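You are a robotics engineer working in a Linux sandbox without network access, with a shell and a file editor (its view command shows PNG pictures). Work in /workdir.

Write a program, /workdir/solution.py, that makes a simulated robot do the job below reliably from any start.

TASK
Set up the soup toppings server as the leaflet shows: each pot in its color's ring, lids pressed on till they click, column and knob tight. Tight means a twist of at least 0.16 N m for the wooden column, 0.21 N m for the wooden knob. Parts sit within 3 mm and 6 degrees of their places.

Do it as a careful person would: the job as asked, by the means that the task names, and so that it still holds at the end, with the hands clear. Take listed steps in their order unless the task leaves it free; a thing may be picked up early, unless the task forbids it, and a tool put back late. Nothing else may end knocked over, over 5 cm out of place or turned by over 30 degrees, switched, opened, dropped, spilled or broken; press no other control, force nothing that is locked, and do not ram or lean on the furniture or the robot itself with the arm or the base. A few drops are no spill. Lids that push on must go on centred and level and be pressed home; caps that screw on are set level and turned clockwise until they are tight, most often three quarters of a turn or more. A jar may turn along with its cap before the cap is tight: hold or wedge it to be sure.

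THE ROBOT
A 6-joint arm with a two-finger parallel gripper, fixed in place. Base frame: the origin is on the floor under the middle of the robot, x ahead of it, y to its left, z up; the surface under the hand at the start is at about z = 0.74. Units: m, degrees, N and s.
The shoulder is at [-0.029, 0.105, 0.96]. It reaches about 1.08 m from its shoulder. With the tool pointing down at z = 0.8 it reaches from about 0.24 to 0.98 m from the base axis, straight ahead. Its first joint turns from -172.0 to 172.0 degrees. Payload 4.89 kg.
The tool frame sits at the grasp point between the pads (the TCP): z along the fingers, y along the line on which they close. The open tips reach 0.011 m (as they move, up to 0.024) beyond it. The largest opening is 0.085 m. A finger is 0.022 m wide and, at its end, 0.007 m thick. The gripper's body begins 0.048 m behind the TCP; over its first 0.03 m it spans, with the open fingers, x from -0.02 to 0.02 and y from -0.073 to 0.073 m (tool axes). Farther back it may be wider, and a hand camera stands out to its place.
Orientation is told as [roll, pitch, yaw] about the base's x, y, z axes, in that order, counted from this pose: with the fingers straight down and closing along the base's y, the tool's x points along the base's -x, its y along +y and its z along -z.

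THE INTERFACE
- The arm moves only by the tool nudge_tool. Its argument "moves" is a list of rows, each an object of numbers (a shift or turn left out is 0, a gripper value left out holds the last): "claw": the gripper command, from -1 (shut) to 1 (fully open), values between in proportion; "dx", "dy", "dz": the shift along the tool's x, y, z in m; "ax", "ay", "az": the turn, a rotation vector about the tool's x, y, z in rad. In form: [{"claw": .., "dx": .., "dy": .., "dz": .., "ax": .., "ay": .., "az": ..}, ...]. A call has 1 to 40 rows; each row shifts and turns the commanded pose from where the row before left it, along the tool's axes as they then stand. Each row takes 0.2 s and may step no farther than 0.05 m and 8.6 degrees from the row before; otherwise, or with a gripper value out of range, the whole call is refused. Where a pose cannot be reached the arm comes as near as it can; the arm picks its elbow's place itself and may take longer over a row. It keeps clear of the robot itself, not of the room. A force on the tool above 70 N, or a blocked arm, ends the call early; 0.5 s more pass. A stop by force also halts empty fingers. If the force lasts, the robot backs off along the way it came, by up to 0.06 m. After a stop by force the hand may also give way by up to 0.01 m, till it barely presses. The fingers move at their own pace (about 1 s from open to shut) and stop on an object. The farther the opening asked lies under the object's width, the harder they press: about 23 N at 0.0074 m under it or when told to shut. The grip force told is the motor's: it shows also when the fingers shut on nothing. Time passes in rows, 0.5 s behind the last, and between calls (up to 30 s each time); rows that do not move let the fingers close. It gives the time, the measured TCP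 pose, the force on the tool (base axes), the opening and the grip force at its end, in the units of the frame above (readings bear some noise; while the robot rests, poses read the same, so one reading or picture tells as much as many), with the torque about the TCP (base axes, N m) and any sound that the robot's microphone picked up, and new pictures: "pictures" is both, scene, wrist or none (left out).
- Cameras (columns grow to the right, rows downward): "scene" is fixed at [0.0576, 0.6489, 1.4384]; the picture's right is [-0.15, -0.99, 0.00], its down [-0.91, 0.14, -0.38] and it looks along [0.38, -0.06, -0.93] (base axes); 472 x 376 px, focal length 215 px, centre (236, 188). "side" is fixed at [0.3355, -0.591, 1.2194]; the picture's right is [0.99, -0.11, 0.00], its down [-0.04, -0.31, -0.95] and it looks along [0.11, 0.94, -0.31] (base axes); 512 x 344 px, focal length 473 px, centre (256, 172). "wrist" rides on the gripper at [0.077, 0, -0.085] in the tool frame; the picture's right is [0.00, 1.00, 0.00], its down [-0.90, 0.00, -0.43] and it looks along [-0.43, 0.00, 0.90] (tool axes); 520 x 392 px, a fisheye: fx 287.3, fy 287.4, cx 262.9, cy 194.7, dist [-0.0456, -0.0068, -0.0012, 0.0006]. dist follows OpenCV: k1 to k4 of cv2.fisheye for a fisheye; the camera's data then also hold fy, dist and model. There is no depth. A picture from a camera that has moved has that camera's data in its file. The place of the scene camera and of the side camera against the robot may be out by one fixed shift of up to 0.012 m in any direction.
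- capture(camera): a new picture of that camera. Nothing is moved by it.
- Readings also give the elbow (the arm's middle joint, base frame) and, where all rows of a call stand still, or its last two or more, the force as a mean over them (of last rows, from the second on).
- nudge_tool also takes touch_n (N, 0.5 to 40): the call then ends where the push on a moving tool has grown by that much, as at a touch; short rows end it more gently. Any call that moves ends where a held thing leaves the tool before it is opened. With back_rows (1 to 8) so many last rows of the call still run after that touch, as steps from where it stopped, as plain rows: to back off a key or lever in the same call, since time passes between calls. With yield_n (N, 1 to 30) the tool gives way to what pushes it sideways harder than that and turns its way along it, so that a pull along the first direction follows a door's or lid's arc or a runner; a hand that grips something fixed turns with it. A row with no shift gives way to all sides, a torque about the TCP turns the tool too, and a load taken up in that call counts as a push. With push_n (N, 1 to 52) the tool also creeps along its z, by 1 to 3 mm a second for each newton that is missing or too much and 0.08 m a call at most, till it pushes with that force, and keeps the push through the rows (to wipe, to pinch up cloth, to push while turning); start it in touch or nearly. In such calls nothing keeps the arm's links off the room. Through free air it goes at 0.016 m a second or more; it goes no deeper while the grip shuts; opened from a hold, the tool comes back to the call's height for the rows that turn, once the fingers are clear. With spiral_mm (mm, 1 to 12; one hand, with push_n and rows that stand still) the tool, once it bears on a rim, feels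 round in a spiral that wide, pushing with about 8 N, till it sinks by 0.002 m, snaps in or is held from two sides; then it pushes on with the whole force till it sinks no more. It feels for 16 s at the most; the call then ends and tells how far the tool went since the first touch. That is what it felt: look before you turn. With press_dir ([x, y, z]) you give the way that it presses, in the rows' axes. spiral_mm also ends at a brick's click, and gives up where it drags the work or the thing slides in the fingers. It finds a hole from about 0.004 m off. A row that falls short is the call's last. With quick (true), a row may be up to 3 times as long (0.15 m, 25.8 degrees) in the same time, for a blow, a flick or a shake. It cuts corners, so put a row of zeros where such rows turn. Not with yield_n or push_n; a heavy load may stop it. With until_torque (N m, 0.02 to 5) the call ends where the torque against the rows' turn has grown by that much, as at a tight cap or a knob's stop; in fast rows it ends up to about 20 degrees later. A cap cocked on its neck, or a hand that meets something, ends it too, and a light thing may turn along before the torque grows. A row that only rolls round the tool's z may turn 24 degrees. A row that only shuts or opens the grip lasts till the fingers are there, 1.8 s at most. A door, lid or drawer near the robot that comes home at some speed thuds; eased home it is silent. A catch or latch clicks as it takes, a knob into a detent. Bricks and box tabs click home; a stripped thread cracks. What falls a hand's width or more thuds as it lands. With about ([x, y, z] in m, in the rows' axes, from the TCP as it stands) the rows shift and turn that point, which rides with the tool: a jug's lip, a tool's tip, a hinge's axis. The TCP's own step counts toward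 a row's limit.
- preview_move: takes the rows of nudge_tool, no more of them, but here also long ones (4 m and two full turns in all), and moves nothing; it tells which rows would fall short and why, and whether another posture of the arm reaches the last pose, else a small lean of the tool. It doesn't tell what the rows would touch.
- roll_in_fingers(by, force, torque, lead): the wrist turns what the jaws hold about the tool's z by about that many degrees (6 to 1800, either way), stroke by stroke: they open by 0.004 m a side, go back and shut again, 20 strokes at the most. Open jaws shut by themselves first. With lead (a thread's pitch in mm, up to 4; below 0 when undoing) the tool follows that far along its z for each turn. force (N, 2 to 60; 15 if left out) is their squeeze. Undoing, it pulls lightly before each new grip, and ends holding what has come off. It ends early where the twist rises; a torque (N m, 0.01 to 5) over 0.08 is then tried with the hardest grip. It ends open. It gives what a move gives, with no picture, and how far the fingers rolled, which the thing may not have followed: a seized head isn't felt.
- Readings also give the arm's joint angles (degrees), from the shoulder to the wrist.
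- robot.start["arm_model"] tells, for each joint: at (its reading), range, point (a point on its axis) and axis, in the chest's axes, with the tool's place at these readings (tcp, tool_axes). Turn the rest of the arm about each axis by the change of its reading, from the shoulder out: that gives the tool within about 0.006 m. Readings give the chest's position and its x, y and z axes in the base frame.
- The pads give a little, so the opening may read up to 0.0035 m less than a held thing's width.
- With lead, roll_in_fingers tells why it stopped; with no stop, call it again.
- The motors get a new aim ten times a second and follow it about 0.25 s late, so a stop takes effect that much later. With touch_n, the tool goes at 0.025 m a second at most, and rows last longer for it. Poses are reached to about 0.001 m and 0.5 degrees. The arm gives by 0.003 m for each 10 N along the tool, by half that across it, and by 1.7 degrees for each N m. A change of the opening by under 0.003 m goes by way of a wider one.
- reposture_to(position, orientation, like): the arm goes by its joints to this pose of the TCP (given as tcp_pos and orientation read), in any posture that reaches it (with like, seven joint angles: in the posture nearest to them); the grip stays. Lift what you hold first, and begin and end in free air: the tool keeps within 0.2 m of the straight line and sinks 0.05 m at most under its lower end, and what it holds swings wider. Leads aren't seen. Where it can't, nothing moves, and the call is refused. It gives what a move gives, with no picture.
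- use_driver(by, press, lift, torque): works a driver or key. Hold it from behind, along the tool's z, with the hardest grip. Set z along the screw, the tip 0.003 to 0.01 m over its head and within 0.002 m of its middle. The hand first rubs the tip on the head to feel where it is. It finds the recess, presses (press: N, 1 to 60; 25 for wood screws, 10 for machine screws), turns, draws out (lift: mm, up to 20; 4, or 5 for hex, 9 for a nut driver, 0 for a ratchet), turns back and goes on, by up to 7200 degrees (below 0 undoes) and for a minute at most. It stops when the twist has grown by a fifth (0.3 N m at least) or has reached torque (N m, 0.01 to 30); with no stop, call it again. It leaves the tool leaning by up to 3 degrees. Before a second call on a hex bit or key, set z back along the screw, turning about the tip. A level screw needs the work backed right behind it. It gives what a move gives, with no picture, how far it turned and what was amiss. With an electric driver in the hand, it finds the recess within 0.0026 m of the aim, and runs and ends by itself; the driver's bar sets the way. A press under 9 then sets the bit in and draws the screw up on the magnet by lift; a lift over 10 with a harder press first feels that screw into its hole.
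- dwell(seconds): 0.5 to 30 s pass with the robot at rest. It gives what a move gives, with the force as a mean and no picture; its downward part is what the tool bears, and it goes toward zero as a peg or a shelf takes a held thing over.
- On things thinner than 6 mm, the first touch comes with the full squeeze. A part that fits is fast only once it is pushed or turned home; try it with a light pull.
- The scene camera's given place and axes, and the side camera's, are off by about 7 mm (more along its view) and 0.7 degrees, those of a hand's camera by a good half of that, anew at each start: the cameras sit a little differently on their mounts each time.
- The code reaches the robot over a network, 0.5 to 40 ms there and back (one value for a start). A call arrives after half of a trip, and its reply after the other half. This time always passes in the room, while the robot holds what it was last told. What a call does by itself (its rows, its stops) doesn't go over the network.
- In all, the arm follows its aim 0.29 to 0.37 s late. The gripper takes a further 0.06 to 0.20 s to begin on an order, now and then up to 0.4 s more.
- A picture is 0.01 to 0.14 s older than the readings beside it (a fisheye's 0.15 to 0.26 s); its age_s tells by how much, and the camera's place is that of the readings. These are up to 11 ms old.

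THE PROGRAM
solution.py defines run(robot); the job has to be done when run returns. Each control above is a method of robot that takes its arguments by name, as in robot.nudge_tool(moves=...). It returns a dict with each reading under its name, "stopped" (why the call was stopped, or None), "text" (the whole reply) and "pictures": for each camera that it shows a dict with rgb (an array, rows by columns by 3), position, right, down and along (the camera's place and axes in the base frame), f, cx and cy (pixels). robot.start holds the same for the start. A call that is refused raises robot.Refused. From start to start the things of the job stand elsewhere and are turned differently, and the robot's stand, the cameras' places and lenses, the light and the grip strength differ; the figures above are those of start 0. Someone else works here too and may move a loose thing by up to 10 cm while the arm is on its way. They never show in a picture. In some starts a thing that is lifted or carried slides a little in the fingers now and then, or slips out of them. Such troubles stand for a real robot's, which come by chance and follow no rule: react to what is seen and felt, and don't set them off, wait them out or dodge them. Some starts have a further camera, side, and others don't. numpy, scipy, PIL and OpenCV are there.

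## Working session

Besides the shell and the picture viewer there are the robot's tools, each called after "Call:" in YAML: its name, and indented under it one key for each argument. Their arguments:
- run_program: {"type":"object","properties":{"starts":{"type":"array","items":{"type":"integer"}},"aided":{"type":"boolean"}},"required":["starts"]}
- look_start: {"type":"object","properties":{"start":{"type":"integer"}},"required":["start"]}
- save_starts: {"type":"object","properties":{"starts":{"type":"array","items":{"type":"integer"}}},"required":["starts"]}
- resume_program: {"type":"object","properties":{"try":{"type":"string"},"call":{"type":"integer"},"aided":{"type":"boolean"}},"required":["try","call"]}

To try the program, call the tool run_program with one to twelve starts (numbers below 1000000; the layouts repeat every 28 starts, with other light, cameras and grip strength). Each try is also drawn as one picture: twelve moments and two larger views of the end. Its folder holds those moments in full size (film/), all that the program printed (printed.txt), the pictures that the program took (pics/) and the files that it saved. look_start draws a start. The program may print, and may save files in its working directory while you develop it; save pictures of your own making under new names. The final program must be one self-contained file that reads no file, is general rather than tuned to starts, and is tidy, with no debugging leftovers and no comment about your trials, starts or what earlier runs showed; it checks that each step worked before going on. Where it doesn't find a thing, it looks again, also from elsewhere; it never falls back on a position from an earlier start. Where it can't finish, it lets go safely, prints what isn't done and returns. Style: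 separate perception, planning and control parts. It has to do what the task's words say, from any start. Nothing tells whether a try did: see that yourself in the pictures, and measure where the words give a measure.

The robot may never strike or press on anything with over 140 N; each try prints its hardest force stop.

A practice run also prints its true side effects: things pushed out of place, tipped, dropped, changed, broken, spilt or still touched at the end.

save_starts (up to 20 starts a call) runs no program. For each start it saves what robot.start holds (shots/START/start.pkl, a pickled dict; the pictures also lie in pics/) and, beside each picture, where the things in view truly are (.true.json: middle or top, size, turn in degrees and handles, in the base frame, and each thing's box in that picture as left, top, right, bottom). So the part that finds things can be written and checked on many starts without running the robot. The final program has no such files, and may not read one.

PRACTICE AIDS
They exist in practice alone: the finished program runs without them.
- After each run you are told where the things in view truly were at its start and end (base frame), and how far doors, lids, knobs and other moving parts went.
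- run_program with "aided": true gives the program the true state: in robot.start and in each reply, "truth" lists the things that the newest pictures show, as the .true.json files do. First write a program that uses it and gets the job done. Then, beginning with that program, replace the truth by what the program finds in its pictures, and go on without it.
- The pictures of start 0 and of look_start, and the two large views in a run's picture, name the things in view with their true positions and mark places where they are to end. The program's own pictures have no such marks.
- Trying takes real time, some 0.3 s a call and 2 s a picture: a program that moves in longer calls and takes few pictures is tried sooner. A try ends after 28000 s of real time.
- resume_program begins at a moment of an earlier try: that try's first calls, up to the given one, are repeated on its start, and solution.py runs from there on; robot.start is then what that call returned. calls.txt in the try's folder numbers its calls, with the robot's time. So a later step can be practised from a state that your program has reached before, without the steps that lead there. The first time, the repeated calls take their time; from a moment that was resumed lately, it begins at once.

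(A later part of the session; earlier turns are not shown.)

```bash
cd /workdir; sed -n '/^def measure_standing/,$p' src/e_find.py
```

```text
def measure_standing(part, views, others, level_enough):
    options, blurs = fit_options(part, others), blurs_for(part, views)
    top = shift(z=part.shape.height)
    straighten = swing(part.pose[:3, 2], -UP if part.upside_down else UP)
    upright = frame(place_of(part.pose @ top), straighten @ part.pose[:3, :3]) @ inverse(top)
    levels = [fit_edges(part.body, moved(upright, dz * UP), views, (0.004, 0.004, 0.004, 0, 0, 0), blurs, **options)
              for dz in (-BOARD / 2, BOARD / 2)]
    level, match = max(((p, edge_score(part.body, p, views, **options)) for p in levels), key=lambda item: item[1])
    best = level, match
    if LOOKS[part.kind].may_lean and 0.15 < match < level_enough:
        leaning = [level @ top @ turn("z", a) @ turn("x", 14) @ turn("z", -a) @ inverse(top) for a in range(0, 360, 45)]
        leaning = [fit_edges(part.body, p, views, (0.008, 0.008, 0.005, 8, 8, 0), blurs[:2], **options) for p in leaning]
        for start in sorted(leaning, key=lambda p: -edge_score(part.body, p, views, **options))[:2] + [part.pose]:
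            pose = fit_edges(part.body, start, views, (0.008, 0.008, 0.005, 10, 10, 0), blurs[1:], **options)
            score = edge_score(part.body, pose, views, **options)
            if 5 < lean_of(pose) < 30 and score > max(best[1], match + 0.02):
                best = pose, score
    return best


def measure_lying(part, views, others):
    options, blurs = fit_options(part, others), blurs_for(part, views)
    middle = shift(z=part.shape.height / 2)
    fits = []
    for yaw in (0, -25, 25, 180, 155, 205):
        start = part.pose @ middle @ turn("x", yaw) @ inverse(middle)
        start = slide_search(part.body, start, views, 0.008, step=0.002, blur=2.0, **options)
        pose = fit_edges(part.body, start, views, (0.008, 0.008, 0.005, 10, 10, 15), blurs, **options)
        fits.append((frame(place_of(pose), (turn("z", bearing(pose[:3, 2])) @ turn("y", tilt_of(pose)))[:3, :3]),
                     edge_score(part.body, pose, views, **options)))
    return max(fits, key=lambda item: item[1])


def measure(part, views, others, level_enough=1.0):
    """The part fitted to the views from its present pose; no lean is tried if it matches that well when level."""
    if part.lying:
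        pose, match = measure_lying(part, views, others)
    else:
        pose, match = measure_standing(part, views, others, level_enough)
        if part.strayed and LOOKS[part.kind].may_flip:
            flipped = dataclasses.replace(part, pose=part.pose @ part.shape.overturned)
            fits = (pose, match), measure_standing(flipped, views, others, level_enough)
            pose, match = max(fits, key=lambda fit: fit[1] + 0.02 * fit[0][2, 2])
    return dataclasses.replace(part, pose=pose, match=match, views=views)


def pot_side(pose, view, heights, others):
    """The colours of a pot's wall every two degrees round it, and how squarely the view shows them."""
    points = apply(pose, np.array([circle(0.0252, height, 180) for height in heights]))
    facing = np.sum(unit(view.eye - points) * (circle(1.0, 0, 180) @ pose[:3, :3].T), axis=2)
    weight = ramp(facing, 0.15, 0.8) * view.shows(points)
    for shape, where in others:
        back = inverse(where)
        weight[weight > 0] *= ~shape.hides(apply(back, points[weight > 0]), apply(back, view.eye))
    return view.sample(view.project(points)), weight.min(axis=0) / np.linalg.norm(view.eye - place_of(pose))


def pot_tints(part, others):
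    """How well the pot's wall matches each colour."""
    total, count = np.zeros(len(HUES)), 1e-6
    for view in part.views:
        rgb, weight = pot_side(part.pose, view, (0.008, 0.011, 0.039, 0.042), neighbours(part, others))
        total += [np.sum(tint(rgb, colour).mean(axis=0) * weight) for colour in HUES]
        count += weight.sum()
    return dict(zip(HUES, total / count))


def read_label(part, views, others):
    """The pot's pose turned so that the label lies on its -y, and whether the views settle that."""
    total, weight = np.zeros(180), np.zeros(180)
    for view in views:
        pose = fit_edges(part.body, part.pose, [view], (0.001, 0.001, 0, 0, 0, 0), (1.5, 0.8), **fit_options(part, others))
        rgb, w = pot_side(pose, view, (0.020, 0.023, 0.026, 0.029, 0.038, 0.041), neighbours(part, others))
        band, wall = chroma(rgb[:4].mean(axis=0)), chroma(rgb[4:].mean(axis=0))
        paper = ramp(np.linalg.norm(band - wall, axis=1) / np.maximum(np.linalg.norm(wall, axis=1), 0.3), 0.25, 0.7)
        total, weight = total + paper * w ** 2, weight + w ** 2
    yaws = np.arange(0, 360, 0.5)
    label = ramp(np.abs(wrap(np.arange(0, 360, 2) - yaws[:, None] + 90)), LABEL_ARC / 2 + 3, LABEL_ARC / 2 - 3)
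    misfit = np.sum(weight * (label - total / np.maximum(weight, 1e-9)) ** 2, axis=1)
    yaw = np.degrees(np.angle(np.sum(np.exp(1j * np.radians(yaws) - (misfit - misfit.min()) / 0.5))))
    margin = misfit[np.abs(wrap(yaws - yaw)) > 9].min() - misfit.min()
    return part.pose @ turn("z", yaw), float(margin)


def is_credible(part, scene, without=None):
    """Whether the part, as measured, matches the pictures, rests on the table or a board, and overlaps nothing."""
    axis = apply(part.pose, np.linspace(0.1, 0.9, 4)[:, None] * part.shape.height * UP)
    gap = min(shape.distance(apply(inverse(pose), axis)).min() for shape, pose in scene.solids(without))
    return (part.match >= LOOKS[part.kind].match and -0.007 < part.lowest - scene.table < BOARD + 0.007
            and gap > 0.5 * part.shape.outline[1, 0])


def detect(kind, views, plan, scene, count, without=None, fallen=False):
    """Up to count parts of this kind where no known thing is, best first; if fallen, they may lie on their side."""
    look, others = LOOKS[kind], scene.solids(without)
    allowed, found = free_cells(kind, views, plan, scene, without), []
    masked = [view.masked(others) for view in views]
    for spot in (spot_standing, spot_lying)[:1 + (fallen and look.may_lie)]:
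        if len(found) >= count:
            break
        for pose in spot(kind, masked, plan, scene.table, allowed, count + 10):
            part = Part(kind, pose, in_holder=kind == "spoon" and spot is spot_standing, strayed=without is not None)
            shown = best_views(part, views)
            if len(shown) < 2:
                continue
            part = measure(part, shown, others, look.match + 0.08)
            if is_credible(part, scene, without):
                part.pose = moved(part.pose, max(scene.table - part.lowest, 0) * UP)
                found = sorted(found + [part], key=lambda p: -p.match)
                found = [p for i, p in enumerate(found)
                         if all(flat_distance(p.middle, q.middle) > p.shape.radius + 0.01 for q in found[:i])]
            if len(found) >= count and found[count - 1].match > look.match + 0.05:
                break
    return found[:count]


def name_colours(scene):
    """Gives each loose pot one of the colours that are left, so that they match best as a whole."""
    pots = scene.loose("pot")
    taken = [pot.colour for pot in scene.all_of("pot") if pot.placed]
    left = [colour for colour in HUES if colour not in taken]
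    tints = [pot_tints(pot, scene.solids(pot)) for pot in pots]
    costs = np.array([[-np.log(tint_of[colour] + 0.01) for colour in left] for tint_of in tints]).reshape(len(pots), len(left))
    for row, column in zip(*linear_sum_assignment(costs)):
        pots[row].colour = left[column]


def has_colour(pot, colour, others):
    tints = pot_tints(pot, others)
    return tints[colour] > 0.3 * max(tints.values())


BOWL_MATCH = 0.38    # the least share of a bowl's outline that must lie on edges


def bowl_outline(pose, view):
    """The outline of a spoon's bowl, half an ellipsoid that is open toward -y: points and tangents."""
    axes, centre = pose[:3, :3] * BOWL_RADII, apply(pose, BOWL_CENTRE)
    eye = np.linalg.solve(axes, view.eye - centre)
    back, rim = circle(1.0, count=48) @ swing(UP, eye).T, circle(1.0, count=48)[:, [0, 2, 1]]
    back, rim = back[back[:, 1] > 0], rim[(rim @ eye > 0) | (eye[1] < 0)]
    return np.r_[back, rim] @ axes.T + centre, unit(np.r_[np.cross(eye, back), np.cross((0, 1, 0), rim)] @ axes.T)


def read_bowl(part, views, play):
    """The spoon's pose, turned about its handle and shifted by up to play to fit its bowl, and how well that fits."""
    ticks = np.arange(-play, play + 0.0001, 0.0003)
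    shifts = np.array([(x, y, 0) for x in ticks for y in ticks if np.hypot(x, y) <= play + 1e-6])
    views = [view for view in views if view.shows(apply(part.pose, BOWL_CENTRE), 30)]

    def support(pose):
        total = np.zeros(len(shifts))
        for view in views:
            points, tangents = bowl_outline(pose, view)
            probe = EdgeProbe(view, points, tangents, 4 + round(4000 * play), 6.0)
            total += probe.support(shifts @ probe.gain.T, 1.0) / len(points) / len(views)
        return total

    poses = [part.pose @ turn("z", yaw) for yaw in range(0, 360, 2)]
    scores = np.array([support(pose) for pose in poses])
    best = np.argmax(sum(np.roll(scores.max(axis=1), k) for k in range(-2, 3)))
    return moved(poses[best], shifts[np.argmax(scores[best])]), float(scores[best].max())


def match_of(part, views, others):
    return edge_score(part.body, part.pose, views, **fit_options(part, others))


def examine(part, views, scene):
    """The part as close views show it, at or near its known place; None if the last view does not show it there."""
    others = scene.solids(part)
    options = fit_options(part, others)
    pose = slide_search(part.body, part.pose, views, 0.012, step=0.0015, blur=2.0, **options)
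    earlier = part.views[:3] if flat_distance(place_of(pose), place_of(part.pose)) < 0.004 else []
    seen = measure(dataclasses.replace(part, pose=pose), views + earlier, others)
    for level in (scene.table, scene.table + BOARD):
        if lean_of(seen.pose) < 1 and abs(seen.lowest - level) < 0.003:
            rested = moved(seen.pose, (level - seen.lowest) * UP)
            seen.pose = fit_edges(part.body, rested, views, (0.002, 0.002, 0, 0, 0, 0), (2.0, 1.2, 0.8), **options)
    seen.match = match_of(seen, views[-1:], others)
    seen.pose = moved(seen.pose, max(scene.table - seen.lowest, 0) * UP)
    return seen if seen.match > 0.85 * LOOKS[part.kind].match else None


def measure_hold(part, hold, view):
    """The held part's pose in the tool frame; it may have slid down between the pads, or swung round them."""
    views, options = [view.from_tool()], fit_options(part, [])
    down = -view.tool[2, :3] * (1, 0, 1)
    pinch = shift(z=fingertip_reach(view.opening) - 0.008)

    def fit(start, along, swing_spread):
        spread = (0.0003, 0.0003, along, 0.3, swing_spread, 0)
        pose = fit_edges(part.body, start, views, spread, (3, 1.8, 1.0, 0.8), **options)
        return pose, edge_score(part.body, pose, views, **options)

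    unmoved, match = fit(hold, 0.0002, 0.3)
    starts = [moved(pinch @ turn("y", pivot) @ inverse(pinch) @ hold, slid * down)
              for pivot in (0, -6, 6, -12, 12, -20, 20) for slid in np.arange(0, 0.025, 0.002)]
    starts.sort(key=lambda pose: -edge_score(part.body, pose, views, blur=2.5, **options))
    pose, other_match = max((fit(start, 0.0005, 1.0) for start in starts[:6]), key=lambda item: item[1])
    print("HOLDS", round(match, 2), round(other_match, 2), np.round(place_of(unmoved) - place_of(hold), 4) * 1000, np.round(place_of(pose) - place_of(hold), 4) * 1000, round(angle_between(pose[:3, 2], hold[:3, 2]), 1))
    if other_match > match + 0.08:
        return pose
    return moved(hold, 0.5 * (place_of(unmoved) - place_of(hold)) * (1, 0, 0))


def measure_seated(part, seat, views, others, rise=0.002):
    """The part's pose as the views show it at its seat, and how well it matches."""
    seated = dataclasses.replace(part, pose=seat)
    pose = fit_edges(part.body, seat, views, (0.002, 0.002, rise, 0, 0, 0), blurs_for(seated, views, 0.003),
                     **fit_options(seated, others))
    return pose, match_of(dataclasses.replace(part, pose=pose), views, others)
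```

```bash
cd /workdir; cat src/g_kinematics.py src/h_planner.py src/i_control.py
```

```text
# ======================================================================================
# Planning: reach
# ======================================================================================

POINTING_DOWN = frame(axes=np.diag([-1.0, 1.0, -1.0]))


def tool_pose(position, yaw, pitch=0.0, roll=0.0):
    """A tool pose that points down, then leans about its own y (pitch) and x (roll).

    With pitch 0 the hand camera stands behind the TCP and looks along the yaw.
    """
    return frame(position) @ turn("z", yaw) @ POINTING_DOWN @ turn("y", pitch) @ turn("x", roll)


class Kinematics:
    """The arm's build, taken from the robot's own model. The methods take one pose or an array of them."""

    def __init__(self, start):
        model = start["arm_model"]
        chest = frame(start["chest position"], np.array(start["chest axes"]).T)
        points, axes = apply(chest, model["point"]), np.array(model["axis"]) @ chest[:3, :3].T
        across = axes[1]
        self.origin = np.r_[points[0, :2], points[1, 2]]
        self.length = sum(np.linalg.norm(np.cross(points[b] - points[a], across)) for a, b in ((1, 3), (3, 4)))
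        self.offset = (points[5] - self.origin) @ across
        self.side = (points[5] - points[4]) @ across
        self.link = abs((points[6] - points[5]) @ axes[5])
        self.hand = (apply(chest, model["tcp"]) - points[5]) @ axes[6]
        self.roll_limit = min(np.abs(model["range"][6])) - 8

    def wrist(self, poses):
        """The wrist's three joints, from the hand back to the forearm."""
        z = poses[..., :3, 2]
        centre = poses[..., :3, 3] - self.hand * z
        x, y, _ = np.moveaxis(centre - self.origin, -1, 0)
        pan = np.arctan2(y, x) - np.arcsin(self.offset / np.maximum(np.hypot(x, y), abs(self.offset)))
        across = np.stack([-np.sin(pan), np.cos(pan), 0 * pan], axis=-1)
        middle = centre - self.link * unit(np.cross(z, across))
        return centre, middle, middle - self.side * across

    def roll(self, poses):
        """The last joint's angle."""
        centre, middle, _ = self.wrist(poses)
        x, y = (np.sum(poses[..., :3, i] * (centre - middle), axis=-1) for i in (0, 1))
        return np.degrees(np.arctan2(y, -x))

    def spare(self, poses):
        """How far the arm is from being stretched out or folded."""
        span = np.sqrt(np.sum((self.wrist(poses)[2] - self.origin) ** 2, axis=-1) - (self.offset - self.side) ** 2)
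        return np.minimum(self.length - span, span - 0.2)

    def reaches(self, poses, spare=0.012):
        return (self.spare(poses) >= spare) & (np.abs(self.roll(poses)) <= self.roll_limit)

    def drawn_in(self, pose, by=0.0):
        """The pose drawn toward the robot by so much, and farther till it is within reach; the roll stays."""
        inward = unit((self.origin - place_of(pose)) * (1, 1, 0))
        poses = (moved(pose, (by + extra) * inward) for extra in np.arange(0, 0.3, 0.01))
        near = next((p for p in poses if self.spare(p) >= 0.012), pose)
        return near @ turn("z", wrap(self.roll(pose) - self.roll(near)))

    def line(self, a, b, step, twist):
        """The poses from a to b in even steps, with the wrist rolling the way that its joint allows."""
        span, rolls = place_of(b) - place_of(a), (self.roll(a), self.roll(b))
        lean = Rotation.from_matrix(swing(a[:3, 2], b[:3, 2])).as_rotvec()
        count = int(np.ceil(max(np.linalg.norm(span) / step, 1)))
        count = max(count, int(np.hypot(rolls[1] - rolls[0], np.degrees(np.linalg.norm(lean))) / twist))
        while True:
            shares = np.linspace(0, 1, count + 1)[:, None]
            poses = np.tile(a, (count + 1, 1, 1))
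            poses[:, :3, 3] += shares * span
            poses[:, :3, :3] = Rotation.from_rotvec(shares * lean).as_matrix() @ a[:3, :3]
            missing = np.radians(np.linspace(*rolls, count + 1) - self.roll(poses))
            poses[:, :3, :3] = poses[:, :3, :3] @ Rotation.from_rotvec(missing[:, None] * UP).as_matrix()
            turns = Rotation.from_matrix(poses[:, :3, :3])
            if np.degrees((turns[:-1].inv() * turns[1:]).magnitude().max()) <= twist:
                return poses
            count += 1


# ======================================================================================
# Planning: grips, view points and routes
# ======================================================================================

FULL_OPENING = 0.085
HAND_CAMERA = np.array([0.077, 0.0, -0.085])
CLEAR_SIGHT = unit([-0.30, 0.0, 0.95])      # the hand camera's line of sight that the fingers hide least
STANDOFF = 0.07                             # a grip is approached, and left, from this far along the tool
LIFT = 0.035                                # a part is first lifted straight up by this much
HOVER = 0.025                               # and is looked at this far over where it goes in
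OVERTURN = 110                              # a part that is upside down is turned by this much, and tips on by itself
STANDING_PITCHES = np.array([0, 8, -8, 16, -16, 24, -24, 32, -32, 40, -40, 50, -50])
LYING_PITCHES = np.array([40, -40, 48, -48, 56, -56])
YAWS = np.arange(0, 360, 10)
TURNS = np.array([turn("z", yaw) for yaw in YAWS])


@dataclasses.dataclass
class Handling:
    """How a kind of part is held and set in its place."""
    width: float          # between the pads
    tips: float           # the fingertips' height over the part's foot
    entry: float          # how far over its seat the part meets its ring, rim, stud or socket
    thread: float = 0.0   # how far over its seat its thread stops it
    tight: float = 0.0    # the twist (N m) at which it is tight
    spare: tuple = (0.014, 0.007)   # by how much the fingers may be wider than the part on their way to it

    @property
    def release(self):
        return self.width + 0.007


HANDLING = {
    "pot": Handling(0.050, 0.027, 0.010),
    "lid": Handling(0.0586, 0.0015, 0.0078),
    "column": Handling(0.024, 0.076, 0.010, thread=0.004, tight=0.16),
    "dish": Handling(0.005, 0.0105, 0.016, spare=(0.011,)),
    "knob": Handling(0.028, 0.025, 0.012, thread=0.007, tight=0.21),
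    "spoon": Handling(0.009, 0.058, 0.028, spare=(0.023,)),
}


@dataclasses.dataclass
class Grip:
    tool: np.ndarray      # the tool's pose in the part's frame
    opening: float        # on the way to the part
    turn: np.ndarray      # how the part will be turned on its seat
    cost: float


def side_grip(kind, pitch, tips, lying=False):
    """The tool's pose in the part's frame with the pads on both sides of the part, leaning by pitch from its axis."""
    width = HANDLING[kind].width
    # Leaning pads meet a part near their lower corner, save that they must stay clear of a spoon's bowl.
    off_middle = 0.0
    if lying:
        off_middle = min(width / 2 - 0.0115, 0.003)
    elif kind != "spoon":
        off_middle, tips = 0.007 * min(abs(pitch) / 15, 1), tips + 0.004 * abs(np.sin(np.radians(pitch)))
    return tool_pose(tips * UP, 0, pitch) @ shift(np.sign(pitch) * off_middle, 0, -fingertip_reach(width))


@functools.cache
def grips_of(kind, lying=False):
    """All the tool poses in the part's frame that hold it, by style and yaw, and which of them may be used."""
    handling = HANDLING[kind]
    if kind == "dish":
        wall = shift(0, -0.038, handling.tips) @ POINTING_DOWN @ turn("x", -38)
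        styles = [wall @ turn("z", flip) @ shift(z=-fingertip_reach(handling.width)) for flip in (0, 180)]
        return TURNS @ np.array(styles)[:, None], np.ones((2, len(YAWS)), bool)
    pitches = LYING_PITCHES if lying else STANDING_PITCHES
    usable = (np.abs(pitches)[:, None] > 30) | (YAWS % 180 == 0) | (kind != "spoon")
    return TURNS @ np.array([side_grip(kind, pitch, handling.tips, lying) for pitch in pitches])[:, None], usable


@functools.cache
def overturning_grips(kind):
    """Tool poses, by style and yaw, that take an upside-down part from low at its side (in the part's frame),
    and that stand it on its edge past its tipping point (in the frame of the place where it is to come down)."""
    shape, takes, leaves = SHAPES[kind], [], []
    tips = max(shape.height - HANDLING[kind].tips - 0.012, 0.0015)
    for pitch in (60, 66, 72):
        take, leave = shape.overturned @ side_grip(kind, pitch, tips), tool_pose((0, 0, 0), 0, pitch - OVERTURN)
        hull = apply(leave @ inverse(take), shape.hull)
        takes.append(take)
        leaves.append(moved(leave, (shape.radius, 0, 0) - hull[np.argmin(hull[:, 2])]))
    return TURNS @ np.array(takes)[:, None], TURNS @ np.array(leaves)[:, None]


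@functools.cache
def hand_spheres(opening):
    """Spheres (x, y, z, radius) in the tool frame that outline the hand."""
    half, tip = opening / 2, fingertip_reach(opening)
    finger = [(x, half + y, tip - z, 0.0) for x in (-0.011, -0.004, 0.004, 0.011)
              for y, z in ((0, 0), (0.007, 0), (0.014, 0.007), (0.014, 0.017), (0.015, 0.027), (0, 0.013), (0, 0.026))]
    knuckle = np.array([0, half + 0.0165, tip - 0.042, 0.0135])
    top = np.array([0, 0.0495 + 0.07 * opening, -0.065 - 0.3 * opening, 0.0135])
    finger += list(np.linspace(knuckle, top, 6)) + [(0, 0.4 * half + 0.008, -0.048, 0.019), (0, 0.035, -0.08, 0.028)]
    body = [(0, 0, -0.075, 0.028), (0, 0, -0.115, 0.043), (0, 0, -0.155, 0.048), (0, 0, -0.2, 0.055),
            (0.082, 0, -0.098, 0.024), (0.055, 0, -0.117, 0.022), (-0.042, 0, -0.097, 0.02), (-0.042, 0, -0.115, 0.02)]
    return np.concatenate([finger, np.array(finger) * (1, -1, 1, 1), body])


def raised(poses, height):
    return shift(z=height) @ poses


class Planner:
    """Chooses tool poses and ways that the arm reaches and that keep clear of the scene."""

    MARGIN = 0.015
    OVER_LOOSE_THINGS = 0.045

    def __init__(self, kinematics, scene):
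        self.kinematics, self.scene = kinematics, scene

    def clearance(self, poses, opening, part=None, hold=None, floor=0.0):
        """For each pose, how near the hand comes to anything but the part; with hold, the part is in the hand."""
        poses = np.asarray(poses)
        spheres = hand_spheres(round(opening, 3))
        if hold is not None:
            spheres = np.r_[spheres, np.c_[apply(hold, part.shape.hull), np.zeros(len(part.shape.hull))]]
        points = spheres[:, :3] @ poses[:, :3, :3].transpose(0, 2, 1) + poses[:, None, :3, 3]
        radii = spheres[:, 3]
        height = (points[..., 2] - radii - np.where(radii > 0, BOARD, 0)).min(axis=1) - self.scene.table - floor
        # The table's height is known well, so the fingertips may come much nearer to it.
        gap = height if floor else height * 10
        gap = np.minimum(gap, (self.scene.leaflet_distance(points) - radii).min(axis=1))
        wrist = self.kinematics.wrist(poses)
        forearm = [wrist[2] + length * unit((self.kinematics.origin - wrist[2]) * (1, 1, 0)) for length in (0.08, 0.16)]
        gap = np.minimum(gap, self.scene.leaflet_distance(np.stack([*wrist, *forearm], axis=1)).min(axis=1) - 0.06)
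        for shape, where in self.scene.solids(part):
            near = np.linalg.norm(poses[:, :3, 3] - place_of(where), axis=1) < 0.2 + shape.radius + shape.height
            distances = shape.distance(apply(inverse(where), points[near])) - radii
            gap[near] = np.minimum(gap[near], distances.min(axis=1, initial=np.inf))
        return gap

    def is_free(self, pose, opening):
        return self.kinematics.reaches(pose) and self.clearance([pose], opening, floor=0.03)[0] > self.MARGIN

    def _costs(self, tools, usable, part, openings, rise):
        """The cost of each tool pose at the part, with the way along the tool and straight up by rise."""
        tools, costs = tools.reshape(-1, 4, 4), np.full(usable.size, np.inf)
        ways = np.array([tools @ shift(z=-back) for back in (0, 0.012, 0.03, STANDOFF)])
        lifts = np.array([raised(tools, height) for height in (0, rise / 2, rise)])
        chosen = usable.ravel() & self.kinematics.reaches(np.r_[ways, lifts]).all(axis=0)
        if chosen.any():
            gaps = [self.clearance(poses[:, chosen].reshape(-1, 4, 4), opening, part).reshape(len(poses), -1)
                    for poses, opening in zip((ways, lifts), openings)]
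            gap = np.concatenate(gaps).min(axis=0)
            lean = np.degrees(np.arccos(np.clip(-tools[chosen, 2, 2], -1, 1)))
            costs[chosen] = np.where(gap > 0.001, 8 * np.clip(1 - gap / 0.011, 0, 1) ** 2 + (lean / 20) ** 2, np.inf)
        return costs.reshape(usable.shape)

    def choose_grip(self, part, seat, present, shunned=(), on_server=True):
        """The best grip that takes the part from where it is to the seat; None if there is none.

        shunned are the places where a fingertip has met something.
        """
        handling = HANDLING[part.kind]
        to_screw = on_server and handling.tight > 0
        tools, usable = grips_of(part.kind, part.lying and not to_screw)
        if to_screw:
            tools, usable = tools[:1], usable[:1]
        leaves = tools
        if part.upside_down:
            if on_server or part.kind == "dish":
                return None
            tools, leaves = overturning_grips(part.kind)
            usable = np.ones(tools.shape[:2], bool)
        picks, places = part.pose @ tools, seat @ leaves
        options = np.array([self._costs(picks, usable, part, (handling.width + spare, handling.width), LIFT) + 1.5 * i
                            for i, spare in enumerate(handling.spare)])
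        pick = options.min(axis=0) + np.abs(self.kinematics.roll(picks) - self.kinematics.roll(present)) / 300
        if part.kind != "dish":
            pick += 12 * np.abs(picks[..., 2, 1])
        for direction in shunned:
            pick += 20 * (np.abs(picks[..., :3, 1] @ direction) > 0.85)
        place = self._costs(places, np.ones_like(usable), part, (handling.release, handling.width),
                            handling.entry + HOVER)
        if to_screw:
            place += (self.kinematics.roll(places) + self.kinematics.roll_limit) / 100
        turned = YAWS[None, :] - YAWS[:, None]
        total = pick[:, :, None] + place[:, None, :]
        total += np.abs(self.kinematics.roll(picks)[:, :, None] - self.kinematics.roll(places)[:, None, :]) / 300
        if on_server and part.kind == "pot":
            total += 2.5 * (turned != 0)
        if on_server and part.kind == "spoon":
            total += 3 * (turned != 0) + 7 * (turned % 180 != 0)
        style, i, j = np.unravel_index(np.argmin(total), total.shape)
        if not np.isfinite(total[style, i, j]):
            return None
        opening = handling.width + handling.spare[np.argmin(options[:, style, i])]
        return Grip(tools[style, i], opening, leaves[style, j] @ inverse(tools[style, i]), float(total[style, i, j]))

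    def choose_turn(self, part, hold, place):
        """How the held part is best turned to be stood on the place; None if the hand cannot get there."""
        handling = HANDLING[part.kind]
        tools = (place @ TURNS @ inverse(hold))[None]
        costs = self._costs(tools, np.ones((1, len(YAWS)), bool), part, (handling.release, handling.width), HOVER)[0]
        return TURNS[np.argmin(costs)] if np.isfinite(costs).any() else None

    def roll_room(self, part, tool, angle):
        """By how much of the angle the hand can roll round the part from this pose, with its fingers open."""
        steps = np.linspace(0, angle, int(abs(angle) / 5) + 2)
        poses = np.array([tool @ turn("z", step) for step in steps])
        fine = np.abs(self.kinematics.roll(tool) + steps) <= self.kinematics.roll_limit
        fine &= self.clearance(poses, HANDLING[part.kind].release, part) > 0.002
        return float(steps[max(np.cumprod(fine).sum() - 1, 0)])

    def choose_stroke(self, part, angle):
        """An upright tool pose on the part from which the hand rolls by as much of the angle as it can."""
        tools, usable = grips_of(part.kind)
        tools = part.pose @ tools[0][usable[0]]
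        tools = tools[self.kinematics.reaches(tools)]
        rooms = np.abs([self.roll_room(part, tool, angle) for tool in tools])
        gaps = self.clearance(tools, HANDLING[part.kind].release, part)
        return tools[np.argmax(rooms + 500 * np.minimum(gaps, 0.01))]

    def choose_clearing(self, part):
        """A free, level place within easy reach where a part can be set down; for a spoon, an empty holder."""
        def room(pose):
            return min(flat_distance(place_of(pose), place_of(where)) - shape.radius
                       for shape, where in self.scene.solids(part) if where is not pose)

        def merit(pose):
            return min(room(pose), 0.12) - 0.3 * abs(flat_distance(place_of(pose), self.kinematics.origin) - 0.58)

        places = self.scene.holders if part.kind == "spoon" else self.scene.clearings
        return max((pose for pose in places if room(pose) > part.shape.radius + 0.004), key=merit,
                   default=shift(*part.middle[:2], part.lowest))

    def viewpoint(self, point, yaw, distance, opening, pitch=0.0, roll=0.0):
        """A free tool pose from which the camera sees the point, as much like the wish as can be; or None."""
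        changes = itertools.product((0, -15, 15, -30, 30, -50, 50), (0, -15, 15, -30), (0, 0.04, 0.08, 0.14))
        for aside, lean, farther in sorted(changes, key=lambda c: abs(c[0]) / 15 + abs(c[1]) / 10 + c[2] / 0.03):
            tool = tool_pose((0, 0, 0), yaw + aside, pitch + lean, roll)
            tool = moved(tool, point - apply(tool, HAND_CAMERA + (distance + farther) * CLEAR_SIGHT))
            if self.is_free(tool, opening):
                return tool
        return None

    def beside(self, tool, opening, present):
        """A free pose for a second look at what lies under the tool; or None."""
        poses = [tool @ shift(x, y, -back) for x, y in ((0, 0.07), (0, -0.07), (-0.05, 0), (0.06, 0))
                 for back in (0.04, 0.08)]
        poses[:4] = sorted(poses[:4], key=lambda pose: round(flat_distance(place_of(pose), place_of(present)), 1))
        return next((pose for pose in poses if self.is_free(pose, opening)), None)

    def route(self, start, goal, opening, part=None, hold=None):
        """The corners of a clear way from start to goal, no higher than it must be; None if there is none."""
        kinematics = self.kinematics

        def least(a, b, floor=0.0):
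            poses = kinematics.line(a, b, 0.012, 8.0)
            if (kinematics.spare(poses[1:-1]) < 0.004).any():
                return -np.inf
            return self.clearance(poses, opening, part, hold, floor).min()

        ends = np.minimum(self.clearance([start, goal], opening, part, hold), self.MARGIN) - 0.002
        if flat_distance(place_of(start), place_of(goal)) < 0.1 and least(start, goal) >= ends.min():
            return [goal]
        if least(start, goal, self.OVER_LOOSE_THINGS) >= 2 * self.MARGIN:
            return [goal]
        for height in max(start[2, 3], goal[2, 3]) + np.arange(0, 0.36, 0.02):
            first, last = (kinematics.drawn_in(raised(pose, height - pose[2, 3])) for pose in (start, goal))
            if least(start, first) < ends[0] or least(last, goal) < ends[1]:
                continue
            line = kinematics.line(first, last, 0.012, 8.0)
            for corners in ([first, last], [first, kinematics.drawn_in(line[len(line) // 2], 0.12), last]):
                if all(least(a, b, self.OVER_LOOSE_THINGS) >= self.MARGIN for a, b in zip(corners, corners[1:])):
                    return corners + [goal]
        return None


# ======================================================================================
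# Control
# ======================================================================================

class Trouble(Exception):
    """A step did not work."""


class Dropped(Trouble):
    """The held part has left the fingers."""


class Arm:
    """Moves the tool, and keeps the newest readings."""

    MAX_ROWS = 40

    def __init__(self, robot):
        self.robot = robot
        self.kinematics = Kinematics(robot.start)
        self.reading = robot.start
        self.mount = np.eye(4)
        self.sounds = ""
        self.carrying = False

    @property
    def pose(self):
        axes = Rotation.from_euler("xyz", self.reading["orientation"], degrees=True).as_matrix()
        return frame(self.reading["tcp_pos"], axes) @ POINTING_DOWN

    @property
    def opening(self):
        return self.reading["gripper_width"]

    @property
    def snapped(self):
        """Whether a lid has clicked since the sounds were last cleared."""
        return "snap" in self.sounds

    def call(self, name, **arguments):
        """Runs one control; returns why it was stopped, or None."""
        self.reading = getattr(self.robot, name)(**arguments)
        self.sounds += str(self.reading.get("heard") or "")
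        if self.carrying and "left the tool" in (self.reading["stopped"] or ""):
            raise Dropped("the part slipped out of the fingers")
        return self.reading["stopped"]

    def run_rows(self, rows, **options):
        for first in range(0, len(rows), self.MAX_ROWS):
            if self.call("nudge_tool", moves=rows[first:first + self.MAX_ROWS], **options):
                break
        return self.reading["stopped"]

    def move(self, *targets, step=0.045, twist=8.0, opening=None, rest=1, **options):
        """Goes from the measured pose through the targets, pausing at each."""
        rows = []
        for start, target in zip((self.pose, *targets), targets):
            poses = self.kinematics.line(start, target, step, twist)
            for change in np.linalg.inv(poses[:-1]) @ poses[1:]:
                values = np.r_[place_of(change), Rotation.from_matrix(change[:3, :3]).as_rotvec()]
                rows.append(dict(zip(("dx", "dy", "dz", "ax", "ay", "az"), map(float, values))))
            rows += [{} for _ in range(rest)]
        if opening is not None:
            rows[0]["claw"] = self.claw(opening)
        return self.run_rows(rows, **options)

    def slide(self, offset, step=0.002, **options):
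        """Shifts the tool along the base's axes, on top of whatever it presses with."""
        count = int(np.ceil(np.linalg.norm(offset) / step + 1e-9))
        row = dict(zip(("dx", "dy", "dz"), map(float, self.pose[:3, :3].T @ offset / count)))
        return self.run_rows([dict(row) for _ in range(count)], **options)

    def settle(self, target, point=(0, 0, 0), within=0.0004, **options):
        """Goes to the target, and corrects till a point of the tool stands over its place."""
        stopped = self.move(target, step=0.01, **options)
        for _ in range(6):
            error = apply(target, point) - apply(self.pose, point)
            if stopped or (np.hypot(*error[:2]) < within and abs(error[2]) < 0.001):
                break
            stopped = self.slide(0.6 * error, **options)
        return stopped

    def roll(self, angle, pace=23.0, **options):
        """Rolls the tool about its z, by up to pace degrees a row; a positive angle screws in."""
        count = int(np.ceil(abs(angle) / pace + 1e-9))
        return self.run_rows([{"az": float(np.radians(angle / count))} for _ in range(count)], **options)

    @staticmethod
    def claw(opening):
        return float(np.clip(2 * opening / FULL_OPENING - 1, -1, 1))

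    def set_opening(self, opening):
        self.run_rows([{"claw": self.claw(opening)}])
        return self.opening

    def force(self):
        """The mean force on the tool at rest."""
        self.call("dwell", seconds=0.8)
        return np.array(self.reading.get("mean force", self.reading["force"]), float)

    def twist(self, count):
        """The mean of so many readings of the torque against screwing in, the newest reading first."""
        values = [self.reading["ft_torque"][2]]
        while len(values) < count:
            self.call("dwell", seconds=0.5)
            values.append(self.reading["ft_torque"][2])
        return float(np.mean(values))

    def view(self):
        """The hand camera's picture, once the arm has come to rest."""
        self.run_rows([{}], pictures="wrist")
        return View(self.reading["pictures"]["wrist"], self.pose, self.opening, self.mount)
```

```bash
cd /workdir; cat src/k_lookout.py
```

```text
# ======================================================================================
# Task: looking round
# ======================================================================================

SURVEY_HEIGHT = 1.06
# Distance from the robot, and bearing from the server's.
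SURVEY_STOPS = [(0.45, -14), (0.45, -44), (0.68, -46), (0.80, -32), (0.80, -15),
                (0.80, 15), (0.80, 32), (0.68, 46), (0.45, 44), (0.45, 14)]
# Yaw from the server's bearing, pitch, roll and distance.
CALIBRATION_STOPS = [(-110, 10, 0, 0.29), (-50, 25, 0, 0.25), (0, -10, 0, 0.27), (0, 10, 20, 0.28),
                     (50, 25, 0, 0.30), (110, 10, -15, 0.26)]


class Lookout:
    """Takes the hand, with its camera, from place to place, and keeps the scene up to date."""

    def __init__(self, arm):
        self.arm = arm
        self.scene = Scene(shift(*arm.pose[:2, 3], TABLE_GUESS + SLAB_HEIGHT))
        self.planner = Planner(arm.kinematics, self.scene)
        self.held = self.hold = None    # the part in the hand, and its pose in the tool frame

    def note_hold(self, part=None, hold=None):
        self.held, self.hold, self.arm.carrying = part, hold, part is not None

    def bearing_of(self, point):
        return bearing(point - self.arm.kinematics.origin)

    def travel(self, goal, opening=None):
        """Goes to the goal by a clear way; the last leg starts afresh from the measured pose."""
        widest = max(self.arm.opening, opening or 0.0)
        corners = self.planner.route(self.arm.pose, goal, widest, self.held, self.hold)
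        if corners is None:
            raise Trouble("no clear way for the hand")
        corners = [pose for pose, before in zip(corners, [self.arm.pose] + corners)
                   if not np.allclose(pose, before, atol=1e-4)] or [goal]
        stopped = len(corners) > 1 and self.arm.move(*corners[:-1], opening=opening)
        if stopped or self.arm.move(goal, step=0.035, opening=opening):
            raise Trouble(f"the hand was stopped on its way: {self.arm.reading['stopped']}")
        if self.held and self.arm.opening < 0.35 * HANDLING[self.held.kind].width:
            raise Dropped("the fingers are empty")

    def look_from(self, pose, opening=None):
        self.travel(pose, opening)
        return self.arm.view()

    def look_at(self, point, stops):
        """Views of the point; each stop is a yaw from its bearing, a pitch, a roll and a distance."""
        opening, views = None if self.held else FULL_OPENING, []
        for yaw, pitch, roll, distance in stops:
            pose = self.planner.viewpoint(point, self.bearing_of(point) + yaw, distance, FULL_OPENING, pitch, roll)
            if pose is not None:
                views.append(self.look_from(pose, opening))
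        return views

    def high_pose(self, distance, direction, yaw=0.0, height=SURVEY_HEIGHT):
        xy = (self.arm.kinematics.origin + distance * heading(direction))[:2]
        return tool_pose((*xy, height), direction + yaw)

    def sweep(self, yaw=0.0, height=SURVEY_HEIGHT):
        """Views of the whole table."""
        middle = self.bearing_of(place_of(self.scene.server))
        poses = [self.high_pose(distance, middle + aside, yaw, height) for distance, aside in SURVEY_STOPS]
        return [self.look_from(pose, FULL_OPENING) for pose in poses if self.planner.is_free(pose, FULL_OPENING)]

    def sweeps(self):
        """Ever new sets of views of the table, lower than the first and from other sides."""
        for yaw, height in ((35, 0.96), (-35, 0.98), (0, 0.93)):
            yield self.sweep(yaw, height)

    def spot_server(self, guess):
        """The server's rough pose, sought from high up: first where it is guessed, then farther round."""
        for aside, distance in ((0, 0.5), (0, 0.62), (-30, 0.5), (30, 0.5), (60, 0.5), (-60, 0.5)):
            view = self.look_from(self.high_pose(distance, self.bearing_of(guess) + aside))
            pose, score = find_server(view, self.scene.table)
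            if score > 0.15:
                return pose
        raise Trouble("the server is not to be seen")

    def survey(self):
        """Finds the server, the leaflet and the parts, and fits the hand camera's mount."""
        arm, scene = self.arm, self.scene
        guess, _ = find_server(View(arm.robot.start["pictures"]["scene"]), TABLE_GUESS)
        arm.move(raised(arm.pose, max(SURVEY_HEIGHT - arm.pose[2, 3], 0)), opening=FULL_OPENING)
        scene.server = self.spot_server(place_of(arm.pose if guess is None else guess))
        views = self.sweep()
        facing = self.bearing_of(place_of(scene.server))
        scene.leaflet = find_leaflet(views, scene.server, facing)
        scene.server = fit_server(scene.server, showing(views, scene.server), ())
        views += self.look_at(place_of(scene.server), CALIBRATION_STOPS)
        scene.server, arm.mount = calibrate(scene.server, showing(views, scene.server))
        for view in views:
            view.mount = arm.mount
        scene.leaflet = find_leaflet(views, scene.server, facing)
        if not self.add_parts(views, COUNTS):
            self.add_parts(views + next(self.sweeps()), COUNTS)

    def add_parts(self, views, kinds):
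        """Looks in the views for the parts that are not yet known; returns whether all are known now."""
        scene = self.scene
        plan = Plan(place_of(scene.server), 0.72)
        for kind in kinds:
            missing = COUNTS[kind] - len(scene.all_of(kind))
            if missing:
                scene.parts += detect(kind, views, plan, scene, missing, fallen=kind == "knob")
                if kind == "pot":
                    name_colours(scene)
        return all(len(scene.all_of(kind)) == COUNTS[kind] for kind in kinds)

    def need_all(self, kind):
        """Makes sure that all the parts of this kind are known."""
        if len(self.scene.all_of(kind)) < COUNTS[kind] and not any(self.add_parts(v, [kind]) for v in self.sweeps()):
            raise Trouble(f"a {kind} is not to be seen")

    def search(self, part, near):
        """Finds a part anew that is not where it was: first round the given place, then on the whole table."""
        spot = np.r_[near[:2], self.scene.table]
        nearby = self.look_at(spot, [(-45, 0, 0, 0.32), (0, 5, 0, 0.36), (45, 0, 0, 0.32), (0, -15, 0, 0.30)])
        plans = Plan(spot, 0.2), Plan(place_of(self.scene.server), 0.72)
        for views, plan in zip(itertools.chain([nearby], self.sweeps()), (plans[0], *[plans[1]] * 3)):
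            found = detect(part.kind, views, plan, self.scene, 1, without=part, fallen=True)
            if found and (part.kind != "pot" or has_colour(found[0], part.colour, self.scene.solids(part))):
                part.pose, part.views, part.in_holder = found[0].pose, found[0].views, found[0].in_holder
                part.strayed = True
                return
        raise Trouble(f"the {part.name} is not to be seen")

    def check_server(self, view):
        """Whether the server is still where it was; if not, it is measured anew."""
        scene = self.scene

        def others():
            held = solids_of(self.held.body, self.arm.pose @ self.hold) if self.held else []
            return [solid for part in scene.parts if part.placed for solid in solids_of(part.body, part.pose)] + held

        if server_is_at(scene.server, view, others()):
            return True
        scene.move_server(self.spot_server(place_of(scene.server)))
        views = self.look_at(place_of(scene.server), [(-50, 10, 0, 0.36), (0, 0, 0, 0.34), (50, 10, 0, 0.36)])
        scene.move_server(fit_server(scene.server, views, others()))
        return False
```

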